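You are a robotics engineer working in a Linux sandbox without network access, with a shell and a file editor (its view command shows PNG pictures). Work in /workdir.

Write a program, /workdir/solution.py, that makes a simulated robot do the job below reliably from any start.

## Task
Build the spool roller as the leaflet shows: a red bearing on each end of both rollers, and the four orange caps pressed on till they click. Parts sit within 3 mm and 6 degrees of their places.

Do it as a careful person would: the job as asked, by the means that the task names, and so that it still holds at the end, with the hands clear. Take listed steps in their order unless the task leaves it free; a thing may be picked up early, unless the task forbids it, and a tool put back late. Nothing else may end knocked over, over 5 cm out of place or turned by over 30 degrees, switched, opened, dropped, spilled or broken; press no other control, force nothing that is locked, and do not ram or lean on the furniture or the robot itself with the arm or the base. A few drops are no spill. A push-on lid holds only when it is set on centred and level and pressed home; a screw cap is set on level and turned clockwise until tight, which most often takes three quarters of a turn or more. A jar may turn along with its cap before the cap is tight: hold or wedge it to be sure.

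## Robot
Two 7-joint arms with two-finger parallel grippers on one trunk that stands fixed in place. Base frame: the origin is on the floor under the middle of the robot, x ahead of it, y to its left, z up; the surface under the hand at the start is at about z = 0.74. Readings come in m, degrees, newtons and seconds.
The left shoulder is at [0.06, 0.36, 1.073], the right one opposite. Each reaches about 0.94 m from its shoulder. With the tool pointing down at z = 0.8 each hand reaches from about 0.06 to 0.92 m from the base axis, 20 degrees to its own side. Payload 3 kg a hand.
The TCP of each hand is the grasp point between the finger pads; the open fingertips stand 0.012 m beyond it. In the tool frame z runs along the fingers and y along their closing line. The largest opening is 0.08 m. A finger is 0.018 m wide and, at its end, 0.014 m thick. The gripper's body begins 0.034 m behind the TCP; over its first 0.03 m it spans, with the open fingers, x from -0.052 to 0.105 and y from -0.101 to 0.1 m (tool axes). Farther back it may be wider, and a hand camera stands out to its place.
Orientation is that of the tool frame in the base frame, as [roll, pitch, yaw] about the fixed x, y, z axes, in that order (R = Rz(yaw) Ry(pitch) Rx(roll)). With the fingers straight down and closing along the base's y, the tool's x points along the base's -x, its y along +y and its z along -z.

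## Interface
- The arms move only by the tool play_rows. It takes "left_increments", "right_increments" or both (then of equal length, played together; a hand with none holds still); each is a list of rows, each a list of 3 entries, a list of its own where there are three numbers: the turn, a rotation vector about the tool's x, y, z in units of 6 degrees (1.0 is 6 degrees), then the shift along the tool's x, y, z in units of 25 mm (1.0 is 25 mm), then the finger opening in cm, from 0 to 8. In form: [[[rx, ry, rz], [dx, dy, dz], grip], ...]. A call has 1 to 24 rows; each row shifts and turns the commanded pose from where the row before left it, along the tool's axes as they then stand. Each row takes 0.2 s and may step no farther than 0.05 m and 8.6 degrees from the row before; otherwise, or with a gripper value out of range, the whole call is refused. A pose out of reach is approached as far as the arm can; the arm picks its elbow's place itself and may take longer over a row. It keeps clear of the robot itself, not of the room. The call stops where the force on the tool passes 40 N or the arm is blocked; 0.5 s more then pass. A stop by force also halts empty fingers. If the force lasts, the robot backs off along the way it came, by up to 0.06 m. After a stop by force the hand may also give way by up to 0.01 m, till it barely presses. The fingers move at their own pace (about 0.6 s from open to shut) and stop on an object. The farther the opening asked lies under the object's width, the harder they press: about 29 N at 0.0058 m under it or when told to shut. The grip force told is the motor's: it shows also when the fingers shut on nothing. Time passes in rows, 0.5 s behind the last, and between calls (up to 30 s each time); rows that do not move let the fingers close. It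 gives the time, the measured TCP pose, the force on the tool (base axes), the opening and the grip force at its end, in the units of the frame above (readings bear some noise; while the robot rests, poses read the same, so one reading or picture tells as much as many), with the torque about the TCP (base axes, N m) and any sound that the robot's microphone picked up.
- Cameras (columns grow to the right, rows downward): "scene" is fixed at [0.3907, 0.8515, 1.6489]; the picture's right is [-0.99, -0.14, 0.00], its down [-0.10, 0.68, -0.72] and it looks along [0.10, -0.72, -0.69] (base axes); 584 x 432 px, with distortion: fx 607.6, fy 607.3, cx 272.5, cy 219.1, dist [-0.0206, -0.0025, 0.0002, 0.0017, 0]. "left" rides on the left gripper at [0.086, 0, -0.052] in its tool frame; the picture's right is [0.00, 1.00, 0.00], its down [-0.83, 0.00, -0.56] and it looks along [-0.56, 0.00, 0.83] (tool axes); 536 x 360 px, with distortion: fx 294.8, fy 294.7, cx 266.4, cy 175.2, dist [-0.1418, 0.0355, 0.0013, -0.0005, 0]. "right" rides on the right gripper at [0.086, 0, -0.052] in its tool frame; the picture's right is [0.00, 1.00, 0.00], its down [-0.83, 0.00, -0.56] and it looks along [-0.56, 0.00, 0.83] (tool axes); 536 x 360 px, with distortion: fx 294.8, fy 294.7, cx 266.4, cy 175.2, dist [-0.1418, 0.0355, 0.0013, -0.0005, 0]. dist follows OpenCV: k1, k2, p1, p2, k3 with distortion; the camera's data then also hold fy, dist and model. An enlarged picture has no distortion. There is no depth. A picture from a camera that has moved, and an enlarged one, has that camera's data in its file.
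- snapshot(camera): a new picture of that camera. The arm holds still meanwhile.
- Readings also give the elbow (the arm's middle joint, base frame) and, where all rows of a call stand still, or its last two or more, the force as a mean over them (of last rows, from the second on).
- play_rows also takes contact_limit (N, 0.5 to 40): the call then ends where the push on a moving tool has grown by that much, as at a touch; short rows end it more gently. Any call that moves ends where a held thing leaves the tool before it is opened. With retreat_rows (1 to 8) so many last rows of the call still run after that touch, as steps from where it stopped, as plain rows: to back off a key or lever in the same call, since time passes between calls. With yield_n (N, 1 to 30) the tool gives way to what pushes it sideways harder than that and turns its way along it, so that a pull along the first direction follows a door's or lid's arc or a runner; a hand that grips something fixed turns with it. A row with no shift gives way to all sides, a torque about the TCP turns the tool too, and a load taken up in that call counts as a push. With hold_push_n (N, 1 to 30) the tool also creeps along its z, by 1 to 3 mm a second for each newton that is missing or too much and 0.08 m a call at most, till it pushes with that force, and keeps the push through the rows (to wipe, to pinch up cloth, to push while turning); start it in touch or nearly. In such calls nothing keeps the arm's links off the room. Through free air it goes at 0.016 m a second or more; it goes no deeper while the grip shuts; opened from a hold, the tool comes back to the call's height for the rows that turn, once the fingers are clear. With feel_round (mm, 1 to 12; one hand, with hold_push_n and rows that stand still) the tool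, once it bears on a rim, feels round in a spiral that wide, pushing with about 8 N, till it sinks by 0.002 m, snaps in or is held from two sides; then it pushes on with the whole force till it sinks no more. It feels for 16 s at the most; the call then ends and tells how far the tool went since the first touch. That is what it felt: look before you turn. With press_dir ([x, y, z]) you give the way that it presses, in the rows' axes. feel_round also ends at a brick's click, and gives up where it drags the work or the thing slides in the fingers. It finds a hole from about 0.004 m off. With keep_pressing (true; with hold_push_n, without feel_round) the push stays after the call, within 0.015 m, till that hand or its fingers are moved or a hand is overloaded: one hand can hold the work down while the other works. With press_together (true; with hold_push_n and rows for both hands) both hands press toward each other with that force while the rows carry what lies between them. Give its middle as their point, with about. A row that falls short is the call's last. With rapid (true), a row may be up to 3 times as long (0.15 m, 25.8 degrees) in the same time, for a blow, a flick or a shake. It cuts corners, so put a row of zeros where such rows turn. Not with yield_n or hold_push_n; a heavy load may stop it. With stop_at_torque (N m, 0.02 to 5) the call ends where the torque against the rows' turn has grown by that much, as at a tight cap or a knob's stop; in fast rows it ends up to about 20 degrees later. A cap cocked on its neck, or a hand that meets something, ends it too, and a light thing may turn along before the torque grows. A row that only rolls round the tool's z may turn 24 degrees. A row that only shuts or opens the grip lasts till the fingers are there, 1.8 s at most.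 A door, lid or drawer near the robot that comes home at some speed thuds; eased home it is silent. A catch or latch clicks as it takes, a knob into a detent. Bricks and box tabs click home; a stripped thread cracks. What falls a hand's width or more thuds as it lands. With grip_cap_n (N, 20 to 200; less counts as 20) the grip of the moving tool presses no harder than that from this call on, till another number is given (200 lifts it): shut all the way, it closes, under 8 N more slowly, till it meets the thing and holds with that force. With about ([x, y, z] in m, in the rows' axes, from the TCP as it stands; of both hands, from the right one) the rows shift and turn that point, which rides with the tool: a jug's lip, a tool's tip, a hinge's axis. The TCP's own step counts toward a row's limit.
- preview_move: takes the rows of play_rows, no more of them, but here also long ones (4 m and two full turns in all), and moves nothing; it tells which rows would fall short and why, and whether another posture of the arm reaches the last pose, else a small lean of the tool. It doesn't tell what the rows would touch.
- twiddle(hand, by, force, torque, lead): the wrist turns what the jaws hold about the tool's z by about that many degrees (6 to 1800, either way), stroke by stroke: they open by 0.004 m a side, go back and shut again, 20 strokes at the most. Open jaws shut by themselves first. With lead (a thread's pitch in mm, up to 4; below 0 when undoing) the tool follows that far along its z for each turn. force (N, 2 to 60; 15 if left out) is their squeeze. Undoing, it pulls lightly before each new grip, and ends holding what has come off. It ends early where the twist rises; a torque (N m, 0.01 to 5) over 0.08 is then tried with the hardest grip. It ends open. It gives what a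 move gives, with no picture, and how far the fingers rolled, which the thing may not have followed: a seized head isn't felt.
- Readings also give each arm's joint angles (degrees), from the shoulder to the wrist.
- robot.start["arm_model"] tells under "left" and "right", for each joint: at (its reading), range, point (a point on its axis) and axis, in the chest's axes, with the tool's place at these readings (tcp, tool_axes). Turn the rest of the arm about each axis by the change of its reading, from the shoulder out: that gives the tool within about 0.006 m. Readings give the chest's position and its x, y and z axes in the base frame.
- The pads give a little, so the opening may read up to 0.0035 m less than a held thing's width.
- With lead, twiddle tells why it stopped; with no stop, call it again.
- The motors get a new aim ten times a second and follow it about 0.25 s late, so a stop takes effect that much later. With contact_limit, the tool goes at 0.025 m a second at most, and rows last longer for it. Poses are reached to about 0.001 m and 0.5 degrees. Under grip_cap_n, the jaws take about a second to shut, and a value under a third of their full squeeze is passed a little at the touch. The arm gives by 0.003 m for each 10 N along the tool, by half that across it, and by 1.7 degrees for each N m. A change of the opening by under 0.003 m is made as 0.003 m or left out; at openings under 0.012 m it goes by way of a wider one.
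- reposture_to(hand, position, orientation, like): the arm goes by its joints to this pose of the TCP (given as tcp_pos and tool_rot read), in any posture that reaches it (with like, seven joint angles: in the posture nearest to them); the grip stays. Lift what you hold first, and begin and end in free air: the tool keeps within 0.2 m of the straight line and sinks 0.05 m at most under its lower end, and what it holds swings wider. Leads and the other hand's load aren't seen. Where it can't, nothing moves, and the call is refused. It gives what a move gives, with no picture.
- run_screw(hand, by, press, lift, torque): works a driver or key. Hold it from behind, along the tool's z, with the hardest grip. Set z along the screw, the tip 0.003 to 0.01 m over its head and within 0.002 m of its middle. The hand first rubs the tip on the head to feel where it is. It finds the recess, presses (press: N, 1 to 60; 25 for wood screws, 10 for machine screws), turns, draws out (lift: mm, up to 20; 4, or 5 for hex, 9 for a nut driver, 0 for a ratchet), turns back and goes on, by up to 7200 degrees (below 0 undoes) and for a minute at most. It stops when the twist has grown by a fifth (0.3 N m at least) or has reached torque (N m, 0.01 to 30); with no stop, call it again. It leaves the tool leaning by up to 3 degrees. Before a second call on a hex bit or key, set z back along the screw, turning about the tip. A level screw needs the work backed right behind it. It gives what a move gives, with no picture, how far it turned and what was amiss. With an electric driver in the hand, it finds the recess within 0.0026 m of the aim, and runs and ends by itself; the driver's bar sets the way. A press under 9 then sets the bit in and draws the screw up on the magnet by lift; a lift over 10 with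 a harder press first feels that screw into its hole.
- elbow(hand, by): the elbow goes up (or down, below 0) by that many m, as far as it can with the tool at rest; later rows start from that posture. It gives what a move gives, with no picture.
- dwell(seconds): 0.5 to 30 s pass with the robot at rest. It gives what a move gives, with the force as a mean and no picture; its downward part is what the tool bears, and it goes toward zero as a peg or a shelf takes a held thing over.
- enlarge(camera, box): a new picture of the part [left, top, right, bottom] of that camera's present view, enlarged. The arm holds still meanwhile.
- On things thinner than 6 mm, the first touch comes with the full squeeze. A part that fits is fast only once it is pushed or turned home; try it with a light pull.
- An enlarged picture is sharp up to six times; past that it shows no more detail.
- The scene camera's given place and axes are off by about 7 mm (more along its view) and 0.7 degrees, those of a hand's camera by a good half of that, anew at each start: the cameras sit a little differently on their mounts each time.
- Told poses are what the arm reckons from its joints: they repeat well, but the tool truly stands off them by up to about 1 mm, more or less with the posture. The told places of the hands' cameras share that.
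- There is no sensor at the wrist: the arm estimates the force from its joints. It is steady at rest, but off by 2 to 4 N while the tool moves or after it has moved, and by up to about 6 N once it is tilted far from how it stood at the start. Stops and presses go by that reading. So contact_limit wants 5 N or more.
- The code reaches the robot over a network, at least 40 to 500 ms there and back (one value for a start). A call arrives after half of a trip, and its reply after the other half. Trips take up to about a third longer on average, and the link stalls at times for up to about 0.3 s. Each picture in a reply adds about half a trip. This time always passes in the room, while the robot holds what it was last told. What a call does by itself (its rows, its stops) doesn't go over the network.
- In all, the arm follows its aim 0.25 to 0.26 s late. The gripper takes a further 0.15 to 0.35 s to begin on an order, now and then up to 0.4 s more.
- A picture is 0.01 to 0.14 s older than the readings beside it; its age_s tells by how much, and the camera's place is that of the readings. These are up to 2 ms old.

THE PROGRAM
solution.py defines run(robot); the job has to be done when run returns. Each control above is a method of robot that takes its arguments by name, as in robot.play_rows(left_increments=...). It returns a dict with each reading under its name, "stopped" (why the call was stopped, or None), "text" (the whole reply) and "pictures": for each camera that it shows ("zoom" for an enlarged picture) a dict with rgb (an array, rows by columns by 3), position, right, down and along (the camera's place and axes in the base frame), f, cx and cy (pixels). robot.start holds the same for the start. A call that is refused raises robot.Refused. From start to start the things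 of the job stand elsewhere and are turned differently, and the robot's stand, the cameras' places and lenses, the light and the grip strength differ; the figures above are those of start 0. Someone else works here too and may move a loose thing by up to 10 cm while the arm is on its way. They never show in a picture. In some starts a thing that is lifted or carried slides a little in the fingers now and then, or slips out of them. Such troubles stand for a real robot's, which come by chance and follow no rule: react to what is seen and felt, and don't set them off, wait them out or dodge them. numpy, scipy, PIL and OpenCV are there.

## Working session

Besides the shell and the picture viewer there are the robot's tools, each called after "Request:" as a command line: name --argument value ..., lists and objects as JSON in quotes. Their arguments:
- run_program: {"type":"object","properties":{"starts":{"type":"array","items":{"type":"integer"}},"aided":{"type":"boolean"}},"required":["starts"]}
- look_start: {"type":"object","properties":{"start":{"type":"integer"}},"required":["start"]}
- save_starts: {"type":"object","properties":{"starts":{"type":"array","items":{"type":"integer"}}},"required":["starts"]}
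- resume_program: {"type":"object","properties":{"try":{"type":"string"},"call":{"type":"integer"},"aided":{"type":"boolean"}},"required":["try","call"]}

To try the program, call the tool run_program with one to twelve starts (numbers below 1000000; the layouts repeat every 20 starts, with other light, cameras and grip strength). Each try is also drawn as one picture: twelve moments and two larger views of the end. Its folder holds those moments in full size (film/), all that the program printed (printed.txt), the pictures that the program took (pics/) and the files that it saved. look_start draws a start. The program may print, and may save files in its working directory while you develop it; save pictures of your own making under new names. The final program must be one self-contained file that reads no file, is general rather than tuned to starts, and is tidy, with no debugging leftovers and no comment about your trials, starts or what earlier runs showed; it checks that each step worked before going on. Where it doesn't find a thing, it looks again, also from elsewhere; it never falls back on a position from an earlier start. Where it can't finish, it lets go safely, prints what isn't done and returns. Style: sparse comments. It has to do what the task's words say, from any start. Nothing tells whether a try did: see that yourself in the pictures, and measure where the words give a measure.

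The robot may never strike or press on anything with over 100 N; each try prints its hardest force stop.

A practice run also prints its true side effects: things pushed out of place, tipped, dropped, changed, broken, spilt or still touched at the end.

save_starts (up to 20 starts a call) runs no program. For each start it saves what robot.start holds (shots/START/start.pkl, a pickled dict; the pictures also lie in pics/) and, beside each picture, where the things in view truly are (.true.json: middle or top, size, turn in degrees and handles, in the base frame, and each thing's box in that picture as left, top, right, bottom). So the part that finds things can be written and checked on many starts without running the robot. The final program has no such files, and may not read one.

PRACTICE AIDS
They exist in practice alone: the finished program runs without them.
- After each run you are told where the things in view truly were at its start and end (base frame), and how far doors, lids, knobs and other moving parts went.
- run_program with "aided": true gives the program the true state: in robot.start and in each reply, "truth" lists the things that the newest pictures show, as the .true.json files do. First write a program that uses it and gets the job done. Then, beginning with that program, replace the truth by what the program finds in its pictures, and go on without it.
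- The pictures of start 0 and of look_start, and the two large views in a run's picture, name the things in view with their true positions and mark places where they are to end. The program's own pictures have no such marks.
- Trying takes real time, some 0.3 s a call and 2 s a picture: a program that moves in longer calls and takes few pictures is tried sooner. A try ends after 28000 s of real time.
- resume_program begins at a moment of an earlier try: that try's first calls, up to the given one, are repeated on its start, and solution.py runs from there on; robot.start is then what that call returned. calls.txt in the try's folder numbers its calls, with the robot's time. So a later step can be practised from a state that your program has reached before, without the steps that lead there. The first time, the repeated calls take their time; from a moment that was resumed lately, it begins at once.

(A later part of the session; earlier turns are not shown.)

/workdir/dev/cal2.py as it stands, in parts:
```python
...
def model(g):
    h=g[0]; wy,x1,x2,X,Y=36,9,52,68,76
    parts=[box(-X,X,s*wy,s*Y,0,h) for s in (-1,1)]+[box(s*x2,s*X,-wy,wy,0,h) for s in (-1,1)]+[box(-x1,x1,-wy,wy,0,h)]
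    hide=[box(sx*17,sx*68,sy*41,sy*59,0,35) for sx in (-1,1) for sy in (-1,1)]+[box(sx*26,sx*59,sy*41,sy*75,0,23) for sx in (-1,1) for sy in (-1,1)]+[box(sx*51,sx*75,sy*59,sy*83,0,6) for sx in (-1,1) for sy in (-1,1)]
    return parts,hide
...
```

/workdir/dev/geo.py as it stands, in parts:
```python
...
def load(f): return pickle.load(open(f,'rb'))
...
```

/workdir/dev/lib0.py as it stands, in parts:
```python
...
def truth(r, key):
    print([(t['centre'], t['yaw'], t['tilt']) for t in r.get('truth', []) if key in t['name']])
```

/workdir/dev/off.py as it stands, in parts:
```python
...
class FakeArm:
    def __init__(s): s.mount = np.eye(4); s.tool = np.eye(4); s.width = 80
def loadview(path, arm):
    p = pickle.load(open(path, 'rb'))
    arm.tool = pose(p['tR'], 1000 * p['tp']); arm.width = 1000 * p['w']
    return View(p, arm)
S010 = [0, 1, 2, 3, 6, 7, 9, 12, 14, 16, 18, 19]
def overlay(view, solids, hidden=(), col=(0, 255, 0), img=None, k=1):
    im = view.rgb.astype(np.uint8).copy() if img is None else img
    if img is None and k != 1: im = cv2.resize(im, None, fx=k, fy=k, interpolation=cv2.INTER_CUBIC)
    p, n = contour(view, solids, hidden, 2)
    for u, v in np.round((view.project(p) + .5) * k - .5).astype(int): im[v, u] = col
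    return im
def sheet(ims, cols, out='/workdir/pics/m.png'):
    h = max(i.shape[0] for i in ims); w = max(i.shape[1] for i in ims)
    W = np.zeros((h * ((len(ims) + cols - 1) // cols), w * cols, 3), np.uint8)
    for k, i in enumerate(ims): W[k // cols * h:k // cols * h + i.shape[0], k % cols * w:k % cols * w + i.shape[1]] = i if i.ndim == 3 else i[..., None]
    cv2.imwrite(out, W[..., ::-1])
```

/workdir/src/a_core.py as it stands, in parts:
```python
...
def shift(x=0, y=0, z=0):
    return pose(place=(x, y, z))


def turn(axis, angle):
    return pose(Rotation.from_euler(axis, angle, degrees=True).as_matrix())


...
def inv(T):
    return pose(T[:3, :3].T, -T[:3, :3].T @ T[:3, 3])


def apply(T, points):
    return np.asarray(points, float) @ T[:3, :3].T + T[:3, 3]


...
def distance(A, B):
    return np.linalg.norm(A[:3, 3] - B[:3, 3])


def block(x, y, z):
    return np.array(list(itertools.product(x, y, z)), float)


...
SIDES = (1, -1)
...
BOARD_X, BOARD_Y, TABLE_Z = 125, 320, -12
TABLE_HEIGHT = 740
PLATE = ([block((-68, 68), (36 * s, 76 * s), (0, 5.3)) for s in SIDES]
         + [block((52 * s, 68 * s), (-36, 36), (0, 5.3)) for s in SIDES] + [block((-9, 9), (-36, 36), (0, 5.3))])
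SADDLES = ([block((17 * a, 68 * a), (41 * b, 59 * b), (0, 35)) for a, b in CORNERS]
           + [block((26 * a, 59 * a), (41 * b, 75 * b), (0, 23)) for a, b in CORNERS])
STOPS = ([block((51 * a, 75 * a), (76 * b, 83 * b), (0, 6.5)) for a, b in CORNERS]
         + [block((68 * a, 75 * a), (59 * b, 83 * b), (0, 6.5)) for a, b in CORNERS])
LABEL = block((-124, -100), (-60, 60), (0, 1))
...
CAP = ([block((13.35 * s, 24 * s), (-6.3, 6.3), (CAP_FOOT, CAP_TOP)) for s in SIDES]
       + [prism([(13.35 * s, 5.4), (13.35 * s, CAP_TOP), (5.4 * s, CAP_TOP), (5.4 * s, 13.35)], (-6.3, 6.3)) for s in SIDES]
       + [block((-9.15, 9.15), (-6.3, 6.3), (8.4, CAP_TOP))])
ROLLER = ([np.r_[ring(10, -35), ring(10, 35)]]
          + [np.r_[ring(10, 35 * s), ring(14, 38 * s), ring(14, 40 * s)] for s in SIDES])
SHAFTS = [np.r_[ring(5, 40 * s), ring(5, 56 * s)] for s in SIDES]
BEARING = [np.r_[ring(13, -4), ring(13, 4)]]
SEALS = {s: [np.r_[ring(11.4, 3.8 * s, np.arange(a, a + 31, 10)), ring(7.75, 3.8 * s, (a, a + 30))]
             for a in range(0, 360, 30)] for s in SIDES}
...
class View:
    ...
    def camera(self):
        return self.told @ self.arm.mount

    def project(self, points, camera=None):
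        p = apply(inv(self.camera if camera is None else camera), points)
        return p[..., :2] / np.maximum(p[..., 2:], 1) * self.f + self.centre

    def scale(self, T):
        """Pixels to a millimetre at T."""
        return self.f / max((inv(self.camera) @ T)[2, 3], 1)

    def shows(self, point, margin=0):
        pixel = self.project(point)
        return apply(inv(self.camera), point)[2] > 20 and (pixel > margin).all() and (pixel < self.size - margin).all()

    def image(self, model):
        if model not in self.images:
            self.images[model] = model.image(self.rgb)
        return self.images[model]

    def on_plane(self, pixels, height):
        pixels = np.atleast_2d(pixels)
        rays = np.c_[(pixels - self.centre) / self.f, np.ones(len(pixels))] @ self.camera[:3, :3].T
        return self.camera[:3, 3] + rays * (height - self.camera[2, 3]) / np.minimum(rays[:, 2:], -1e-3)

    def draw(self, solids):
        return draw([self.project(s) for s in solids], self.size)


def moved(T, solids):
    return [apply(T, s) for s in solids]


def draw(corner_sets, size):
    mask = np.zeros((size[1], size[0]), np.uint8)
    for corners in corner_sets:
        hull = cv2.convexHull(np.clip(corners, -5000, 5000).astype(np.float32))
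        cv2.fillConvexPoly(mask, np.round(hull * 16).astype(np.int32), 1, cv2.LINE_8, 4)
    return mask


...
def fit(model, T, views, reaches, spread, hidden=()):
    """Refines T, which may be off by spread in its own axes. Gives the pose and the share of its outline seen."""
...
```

View /workdir/pics/m.png

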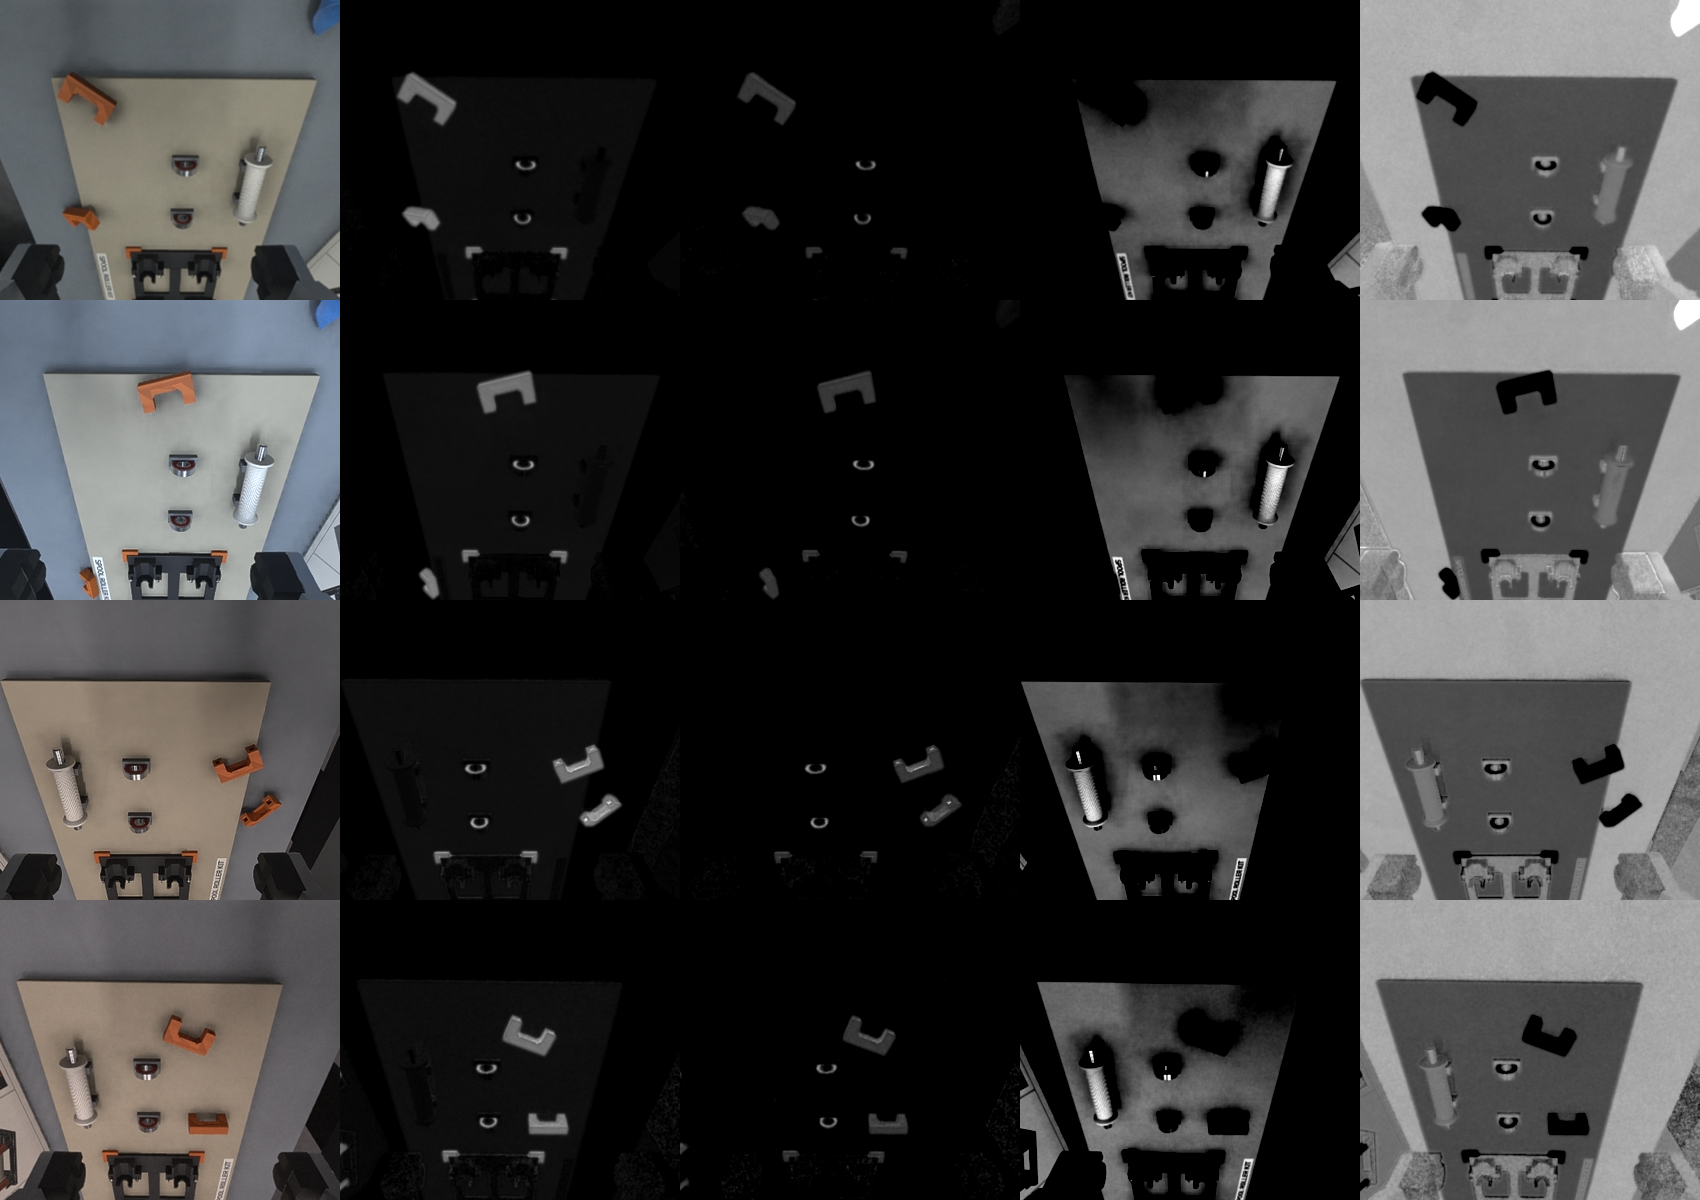

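```bash
cd /workdir/src && python3 - <<'EOF'
s=open('a_core.py').read()
s=s.replace("""            self.images[model] = model.image(self.rgb)""","""            self.images[model] = model.image(*(cv2.GaussianBlur(self.rgb, (0, 0), 0.6) * self.arm.gains).transpose(2, 0, 1))""")
open('a_core.py','w').write(s)
EOF
cat > b_models.py <<'EOF'
# ---------------------------------------------------------------- what things look like

BOARD_COLOUR = np.array([1, 0.93, 0.78])


def ramp(value, zero, one):
    return np.clip((value - zero) / (one - zero), 0, 1)


def warmth(r, g):
    return (r - g) / (r + g + 0.1)


def yellowness(r, g, b):
    return (g - b) / np.maximum(r - g, 0.01)


def on_board(points):
    return (abs(points[..., 0]) < BOARD_X) & (abs(points[..., 1]) < BOARD_Y)


def resting_turns(faces, leans, step):
    tilts = [np.eye(4)] + [turn(axis, s * lean) for lean in leans for axis in 'xy' for s in SIDES]
    return [turn('z', yaw) @ tilt @ face for face, span in faces for tilt in tilts for yaw in range(0, span, step)]


class Model:
    covers, edge = [], 0.1

    @classmethod
    def solids(cls, view, T):
        return cls.shape


class Frame(Model):
    shape, covers, edge = PLATE, SADDLES + STOPS, 0.05

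    @staticmethod
    def image(r, g, b):
        return -(r + g + b) / 3


class Cap(Model):
    name, shape, body, size, least = 'cap', CAP, CAP, 28, 0.6
    turns = resting_turns([(turn('x', 90), 360), (np.eye(4), 180), (turn('x', 180), 180), (turn('y', 90), 360)], [28], 15)

    @staticmethod
    def image(r, g, b):
        return ramp(warmth(r, g), 0.06, 0.32) * ramp(yellowness(r, g, b), 0.05, 0.25)


class Bearing(Model):
    name, body, size, least = 'bearing', BEARING, 14, 0.25
    turns = resting_turns([(np.eye(4), 180)], [], 15) + [turn('x', 90)]

    @staticmethod
    def solids(view, T):
        return SEALS[1 if (inv(T) @ view.camera)[1, 3] > 0 else -1]

    @staticmethod
    def image(r, g, b):
        warm = warmth(r, g)
        orange = (warm > 0.2) & (yellowness(r, g, b) > 0.33)
        near_orange = cv2.dilate(cv2.erode(orange.astype(np.uint8), np.ones((2, 2))), np.ones((6, 6)))
        return ramp(warm, 0.04, 0.24) * ramp(yellowness(r, g, b), 0.45, 0.25) * (1 - near_orange)


class Roller(Model):
    name, shape, covers, body, size, least = 'roller', ROLLER, SHAFTS, ROLLER + SHAFTS, 45, 0.55
    turns = resting_turns([(np.eye(4), 180)], [15], 6)

    @staticmethod
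    def image(r, g, b):
        blue = cv2.GaussianBlur(b / (r + 0.01), (0, 0), 0.7)
        return ramp(blue, 0.795, 0.845) * ramp(blue, 0.99, 0.93) * ramp(g, 0.3, 0.5)


class Part:
    def __init__(self, model, place):
        self.model, self.place = model, place

    @property
    def body(self):
        return moved(self.place, self.model.body)


# ---------------------------------------------------------------- finding things

def board_gains(view, kit):
    """Gains that give the bare board its usual colour in this camera."""
    grid = apply(kit, block(np.arange(-90, 91, 10), np.r_[-300:-99:10, 100:301:10], [0]))
    u, v = view.project(grid[[view.shows(p, 2) for p in grid]]).astype(int).T
    return (BOARD_COLOUR / np.median(view.rgb[v, u], axis=0)).astype(np.float32)


def spot_frame(view):
    """The frame's rough pose and how well it matches, from a view of the table from above."""
    top = TABLE_HEIGHT - TABLE_Z
    origin, cell = np.array([150, -500]), 2
    grid = block(origin[0] + cell * np.arange(400), origin[1] + cell * np.arange(500), [top + 5])
    u, v = view.project(grid).reshape(400, 500, 2).astype(np.float32).transpose(2, 0, 1)
    grey = view.rgb.mean(2)
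    plan = cv2.remap(np.minimum(grey, np.percentile(grey, 60)), u, v, cv2.INTER_LINEAR, borderValue=float(np.median(grey)))
    best = (0, None)
    for yaw in range(-44, 45, 4):
        dark = draw([apply(turn('z', yaw), s)[:, 1::-1] / cell + 56 for s in PLATE], (113, 113))
        _, score, _, (j, i) = cv2.minMaxLoc(cv2.matchTemplate(plan, 1 - dark.astype(np.float32), cv2.TM_CCOEFF_NORMED))
        if score > best[0]:
            best = (score, shift(*(origin + cell * np.array([i + 56, j + 56])), top) @ turn('z', yaw))
    return best


def evidence(model, view, ignored):
    """+1 where the view shows the model's colour, -1 where it does not, 0 where it cannot tell."""
    image = np.clip(4 * view.image(model) - 2, -1, 1).astype(np.float32)
    image[cv2.dilate(view.draw([*view.fingers, *ignored]), np.ones((3, 3))) > 0] = 0
    return image


def agreement(model, T, views, images):
    """The evidence inside the model's outline, less what spills around it, as a share of the outline's area."""
    score, area = 0, 1
    for view, image in zip(views, images):
        if view.shows(T[:3, 3]):
            inside = view.draw(moved(T, model.solids(view, T)))
            around = cv2.dilate(inside, np.ones((7, 7))) - inside
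            score += image[inside > 0].sum() - 0.5 * np.maximum(image[around > 0], 0).sum()
            area += np.count_nonzero(image[inside > 0])
    return score / max(area, 40)


def guesses(model, kit, near, views, images):
    """Resting poses around a point of the kit that best explain the evidence in all views at once."""
    span = np.arange(-model.size - 8, model.size + 9, 2.5)
    corners = np.concatenate(model.body)
    windows = []
    for view, image in zip(views, images):
        middle = kit @ shift(*near)
        if view.shows(middle[:3, 3]):
            half = int(view.scale(middle) * (model.size + 6)) + 2
            shrink = min(1, 30 / half)
            matrix = np.c_[np.eye(2) * shrink, 90 - shrink * view.project(middle[:3, 3])]
            windows.append((view, matrix, cv2.warpAffine(image, matrix, (181, 181)), int(half * shrink) + 1))
    found = []
    for rotation in model.turns:
        turned = apply(rotation, corners)
        floors = np.array([TABLE_Z, 0, 5, 10, 15, 20])
        places = block(near[0] + span, near[1] + span, floors - turned[:, 2].min())
        floor = np.tile(floors, len(span) ** 2)
        lowest = turned[turned[:, 2] < turned[:, 2].min() + 3].mean(0)
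        total = np.where((floor < 0) & on_board(places + lowest), -1e4, 0.0)
        T = kit @ shift(*near) @ rotation
        for view, matrix, window, half in windows:
            centre = view.project(T[:3, 3])
            outline = [(view.project(s) - centre) * matrix[0, 0] + half for s in moved(T, model.solids(view, T))]
            match = cv2.matchTemplate(window, draw(outline, (2 * half + 1,) * 2).astype(np.float32), cv2.TM_CCORR)
            u, v = (view.project(apply(kit, places)) * matrix[0, 0] + matrix[:, 2] - half).T
            total += map_coordinates(match, [v, u], order=1)
        total *= np.where(floor > 0, 0.9, 1)
        found.append((total.max(), kit @ shift(*places[total.argmax()]) @ rotation))
    return [T for _, T in sorted(found, key=lambda f: -f[0])[:6]]


def search(model, kit, views, ignored, wanted):
    """The poses of all things of one kind that the views show at the places that `wanted` accepts."""
    images = [evidence(model, v, ignored) for v in views]
    spread = (1.5, 1.5, 1.5, 4, 4, 4) if model is Bearing else (5, 5, 5, 15, 15, 15)
    found = []
    for view, image in zip(views, images):
        left = (image > 0).astype(np.uint8)
        if model is not Bearing:
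            left = cv2.morphologyEx(left, cv2.MORPH_OPEN, np.ones((4, 4)))
        for _ in range(25):
            count, labels, stats, centres = cv2.connectedComponentsWithStats(left)
            if count < 2:
                break
            i = 1 + stats[1:, cv2.CC_STAT_AREA].argmax()
            near = apply(inv(kit), view.on_plane(centres[i], kit[2, 3] + 10))[0]
            area = stats[i, cv2.CC_STAT_AREA] / view.scale(kit @ shift(*near)) ** 2
            if wanted(near) and 0.08 < area / model.size ** 2 < 4:
                fitted = [fit(model, T, views, (4, 2.5, 1.5), spread, ignored)[0] for T in guesses(model, kit, near, views, images)]
                score, T = max(((agreement(model, T, views, images), T) for T in fitted), key=lambda f: f[0])
                print(model.name, near, round(area), round(score, 2), (inv(kit) @ T)[:3, 3])  # DBG
                if score > model.least and all(distance(T, other) > 7 for other in found):
                    found.append(T)
                    for v, im in zip(views, images):
                        im[cv2.dilate(v.draw(moved(T, model.body)), np.ones((3, 3))) > 0] = 0
                    if (image[labels == i] == 0).any():
                        left &= image > 0
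                        continue
            left[labels == i] = 0
    return found
EOF
cd ../dev; sed -i 's/s.width = 80$/s.width = 80; s.gains = np.ones(3, np.float32) \/ 150/' off.py
cat > t5.py <<'EOF'
from off import *
import builtins
cal=pickle.load(open('cal.pkl','rb'))
ims=[]
V=len(sys.argv)>1
for s in ([int(a) for a in sys.argv[1:]] or S010):
  K0, tr = pickle.load(open(f'../runs/010_start{s}/truth.pkl', 'rb'))
  for n in 'lr':
    arm=FakeArm(); arm.mount,K=cal[s,n]; sg=1 if n=='l' else -1
    vs=[loadview(f'../runs/010_start{s}/{n}{k}.pkl', arm) for k in 'AB']
    arm.gains=board_gains(vs[0],K)
    out=[v.rgb.astype(np.uint8).copy() for v in vs]
    t=time.time(); line=''
    for M in (Cap,Bearing,Roller):
        if not V: print=lambda *a:0
        F=search(M,K,vs,moved(K,{Cap:STOPS,Roller:[LABEL],Bearing:[]}[M]),lambda p:p[0]<135 and p[0]>-260 and -15<sg*p[1]<450)
        print=builtins.print
        line+=f' {M.name}:'
        for T in F:
            c=apply(T,(0,0,6.4) if M is Cap else (0,0,0))
            e=min((c-1000*np.array(q['centre']) for q in tr if M.name in q['name'] and (M is Cap or 'cap' not in q['name']) and 'kit' not in q['name'] and 'frame' not in q['name']),key=np.linalg.norm)
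            line+=' (%.1f %.1f %.1f|%d)'%(*e,round(np.degrees(np.arccos(abs(T[2,1])))))
            for v,o in zip(vs,out):
                if v.shows(T[:3,3]): overlay(v,moved(T,M.solids(v,T)),img=o)
    print(s,n,line,round(time.time()-t,1))
    ims+=out
if V: sheet(ims,4 if len(ims)>4 else 2)
EOF
python3 t5.py 0 9; cd ..
```

```text
cap [-126.33  146.82   10.  ] 986 0.73 [-125.3   138.28    4.47]
cap [-90.27 304.46  10.  ] 927 0.68 [-93.57 297.58  12.32]
bearing [  6.24 229.51  10.  ] 94 -0.36 [  6.7  237.53  22.9 ]
bearing [  6.09 146.77  10.  ] 104 -0.25 [  4.42 154.94  17.78]
roller [-212.79  344.14    9.99] 3983 0.84 [-215.96  350.81   14.57]
roller [ 84.75 210.06  10.  ] 2176 0.82 [ 80.36 204.44  19.36]
roller [-212.2     5.09   10.  ] 1302 0.0 [-221.09    2.13    1.12]
roller [-212.81  250.85   10.  ] 1170 0.68 [-263.31  300.35   11.88]
roller [-213.27  444.97    9.99] 917 0.82 [-212.67  429.16   23.25]
roller [  1.88 151.07  10.  ] 414 -0.88 [ 58.1  199.98  46.68]
roller [ 6.09 65.77 10.  ] 381 -0.45 [-10.93  46.29  42.69]
roller [ -1.68 229.55  10.  ] 325 -0.58 [ 35.92 227.26  13.65]
roller [-221.19  206.09   10.  ] 2206 0.47 [-233.18  207.58   11.21]
roller [-200.66  354.12    9.99] 538 0.0 [-246.16  348.62   11.88]
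0 l  cap: (-0.5 0.4 -0.5|30) (-0.2 0.3 2.7|32) bearing: roller: (-296.8 145.9 -4.7|86) (-0.3 -0.2 0.1|87) (-344.1 95.4 -7.4|75) (-293.6 224.3 4.0|73) 10.2
cap [ -91.16 -236.34   10.  ] 890 0.61 [ -99.22 -231.7     7.79]
cap [ -45.44 -159.63   10.  ] 737 0.56 [ -37.11 -163.3     9.72]
cap [ -46.19 -162.44   10.  ] 917 0.56 [ -36.91 -163.12    6.81]
bearing [  10.85 -146.8    10.  ] 63 -0.39 [   3.68 -156.     18.17]
bearing [  12.34 -230.25   10.  ] 37 -0.56 [   4.97 -237.04   22.99]
bearing [  -3.22 -231.11   10.  ] 25 -0.53 [   4.63 -233.09   17.91]
bearing [  -3.67 -150.8    10.  ] 34 -0.28 [   3.83 -155.16   17.96]
roller [-212.28 -238.21   10.  ] 2399 0.61 [-221.12 -287.89   -4.88]
roller [  84.98 -204.13   10.  ] 1988 0.64 [  79.54 -204.36   19.01]
roller [-212.5 -199.7   10. ] 966 0.79 [-260.5  -252.7    11.88]
roller [  2.47 -59.7   10.  ] 977 -0.3 [ -4.08 -42.6   28.46]
roller [ -0.03 -13.39  10.  ] 539 -0.29 [ -4.2  -41.99  28.35]
roller [-213.02 -153.34   10.  ] 260 0.77 [-235.61 -135.55   22.31]
roller [ 56.96 -10.78  10.  ] 277 -0.57 [108.96  -1.28  33.88]
roller [-234.45 -328.69   10.  ] 3851 0.91 [-237.45 -334.19    2.  ]
roller [-244.12 -243.88   10.  ] 739 0.99 [-287.12 -256.88    2.  ]
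roller [-253.76  -87.55   10.  ] 1153 0.94 [-271.76  -65.55    1.95]
roller [-208.93 -134.72   10.  ] 238 0.78 [-211.93 -147.72   38.88]
0 r  cap: (0.3 0.1 1.8|2) bearing: roller: (-300.7 -83.3 -23.7|88) (-0.1 0.5 0.2|90) (-340.1 -48.2 -7.0|75) (-315.3 69.0 3.5|72) (-317.0 -129.6 -16.8|90) (-366.7 -52.4 -16.8|90) (-351.5 139.0 -16.9|90) (-291.6 56.9 20.0|75) 13.5
cap [-113.47  119.19   10.  ] 901 0.6 [-112.2   126.19    6.22]
cap [ 28.67 322.91  10.  ] 951 0.8 [ 34.84 319.77   6.81]
bearing [  5.27 230.51  10.  ] 95 -0.36 [  6.15 234.01  17.62]
bearing [  5.49 148.69  10.  ] 105 -0.28 [  3.6  156.69  17.93]
roller [-213.85  348.87   10.  ] 2145 0.13 [-219.04  357.01    1.03]
roller [-212.88  246.52   10.  ] 1545 -0.01 [-220.6   299.8    -3.79]
roller [ 86.29 208.22  10.  ] 2225 0.66 [ 77.99 205.03  23.44]
roller [-0.51 59.42 10.  ] 1265 -0.18 [-5.22 42.34 28.4 ]
roller [-0.31  5.26 10.  ] 877 -0.16 [-4.27 42.25 28.35]
roller [58.25  3.31 10.  ] 634 -0.42 [110.25  10.31  43.88]
roller [-210.33  435.25   10.  ] 317 0.23 [-219.83  381.51   -1.15]
roller [-214.17   74.07   10.  ] 278 0.0 [-217.17   43.57   23.88]
roller [  4.61 149.96  10.  ] 369 -0.92 [ 56.61 201.96  43.88]
roller [-214.56   -0.06   10.  ] 234 0.0 [-217.56   41.94   23.88]
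roller [  1.93 231.1   10.  ] 312 -0.91 [ 60.74 198.41  47.27]
roller [-214.76  186.97   10.  ] 179 -1.0 [-265.26  231.47   43.88]
roller [-213.96   44.03   10.  ] 163 0.0 [-216.96   41.03   23.88]
roller [44.74 59.   10.  ] 184 -0.16 [-5.09 42.47 28.96]
roller [-214.2   363.44   10.  ] 874 0.11 [-219.53  339.58   -0.22]
roller [-229.53  287.48   10.  ] 208 0.0 [-270.03  339.48    1.95]
9 l  cap: (-0.5 -0.3 -0.1|3) (0.2 0.2 -1.4|35) bearing: roller: (-2.5 -0.0 4.5|78) 16.6
cap [  16.14 -252.94   10.  ] 939 0.62 [  16.09 -262.5    11.36]
cap [ -96.52 -155.07   10.  ] 716 0.53 [-102.81 -148.2     6.78]
cap [ -97.84 -156.48   10.  ] 926 0.53 [-102.82 -148.19    6.76]
bearing [   6.1  -229.17   10.  ] 99 -0.34 [   4.07 -236.32   22.77]
bearing [   6.38 -147.92   10.  ] 91 -0.36 [   3.89 -160.07   22.64]
roller [-213.75   -5.11   10.  ] 2177 0.71 [-219.47    0.7     0.29]
roller [  86.2  -205.35   10.  ] 2047 0.64 [  81.2  -204.44   18.11]
roller [-214.63 -226.83   10.  ] 1362 0.0 [-262.63 -279.83   43.88]
roller [ -1.06 -57.78  10.  ] 1388 0.02 [ -2.07 -38.17  20.29]
roller [-0.17 -1.93 10.  ] 1014 0.02 [ -0.02 -34.41  14.39]
roller [-59.16  -3.12  10.  ] 822 0.01 [ -5.33 -40.77  32.66]
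roller [58.25  0.39 10.  ] 731 0.03 [  1.95 -36.64  13.11]
roller [   5.13 -149.32   10.  ] 401 -0.91 [  61.68 -198.54   47.32]
roller [-215.31 -165.91   10.  ] 249 -0.98 [-265.81 -218.91   43.88]
roller [   2.14 -229.51   10.  ] 328 -0.83 [  61.65 -216.92   46.19]
roller [ 44.78 -56.74  10.  ] 221 0.03 [ -1.88 -39.77  23.15]
roller [-217.57 -329.77   10.  ] 2789 0.16 [-231.28 -312.72    2.26]
roller [-219.38 -121.02   10.  ] 1402 0.4 [-234.88  -69.02    2.  ]
9 r  cap: (-0.7 0.7 3.3|18) bearing: roller: (-299.6 -203.7 -18.8|88) (0.7 0.5 -1.0|89) 15.5
```

View /workdir/pics/m.png

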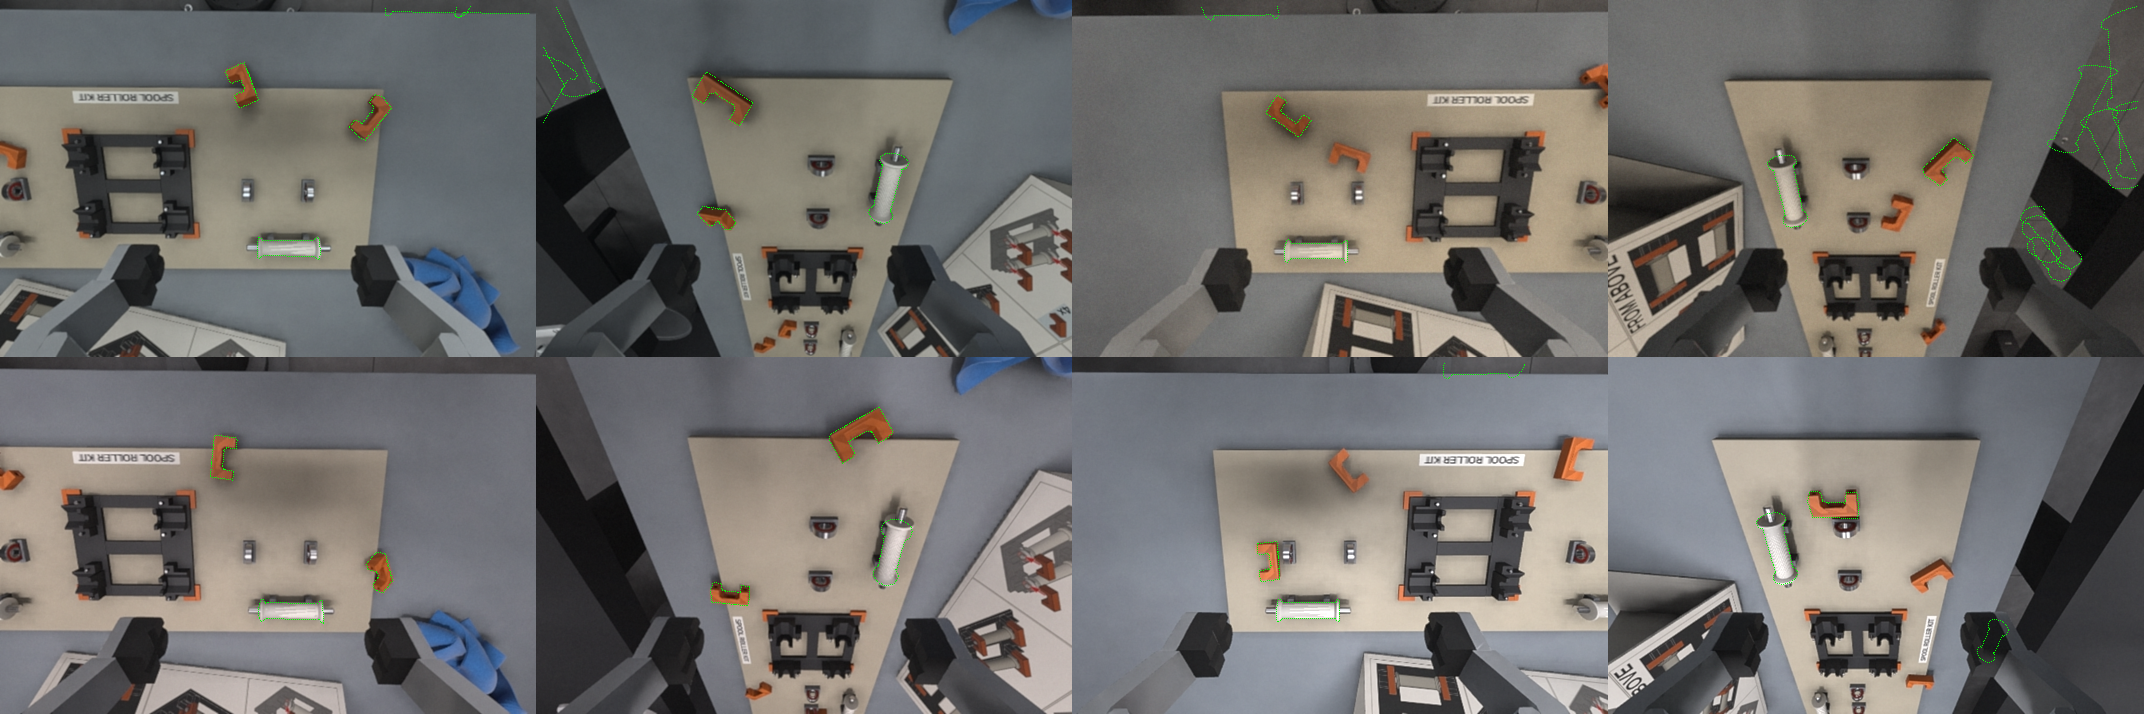

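```bash
cd /workdir/dev; cat > t6.py <<'EOF'
from off import *
cal=pickle.load(open('cal.pkl','rb'))
ims=[]
for s,n,k,c in ((0,'r','B',(-10,-150,10)),(9,'r','B',(10,-240,10)),(9,'r','A',(10,-240,10)),(2,'l','B',(5,230,10)),(12,'l','B',(5,150,10)),(12,'l','A',(80,205,19))):
    arm=FakeArm(); arm.mount,K=cal[s,n]
    v=loadview(f'../runs/010_start{s}/{n}{k}.pkl', arm)
    arm.gains=board_gains(v,K)
    u,w=v.project(apply(K,c)).astype(int)
    cr=lambda a:cv2.resize(a[w-36:w+36,u-45:u+45],None,fx=4,fy=4,interpolation=cv2.INTER_NEAREST)
    ims+=[cr(v.rgb.astype(np.uint8))]+[cr((v.image(M)*255).astype(np.uint8)) for M in (Cap,Bearing,Roller)]
sheet(ims,4)
EOF
python3 t6.py
```

```text
(no output)
```

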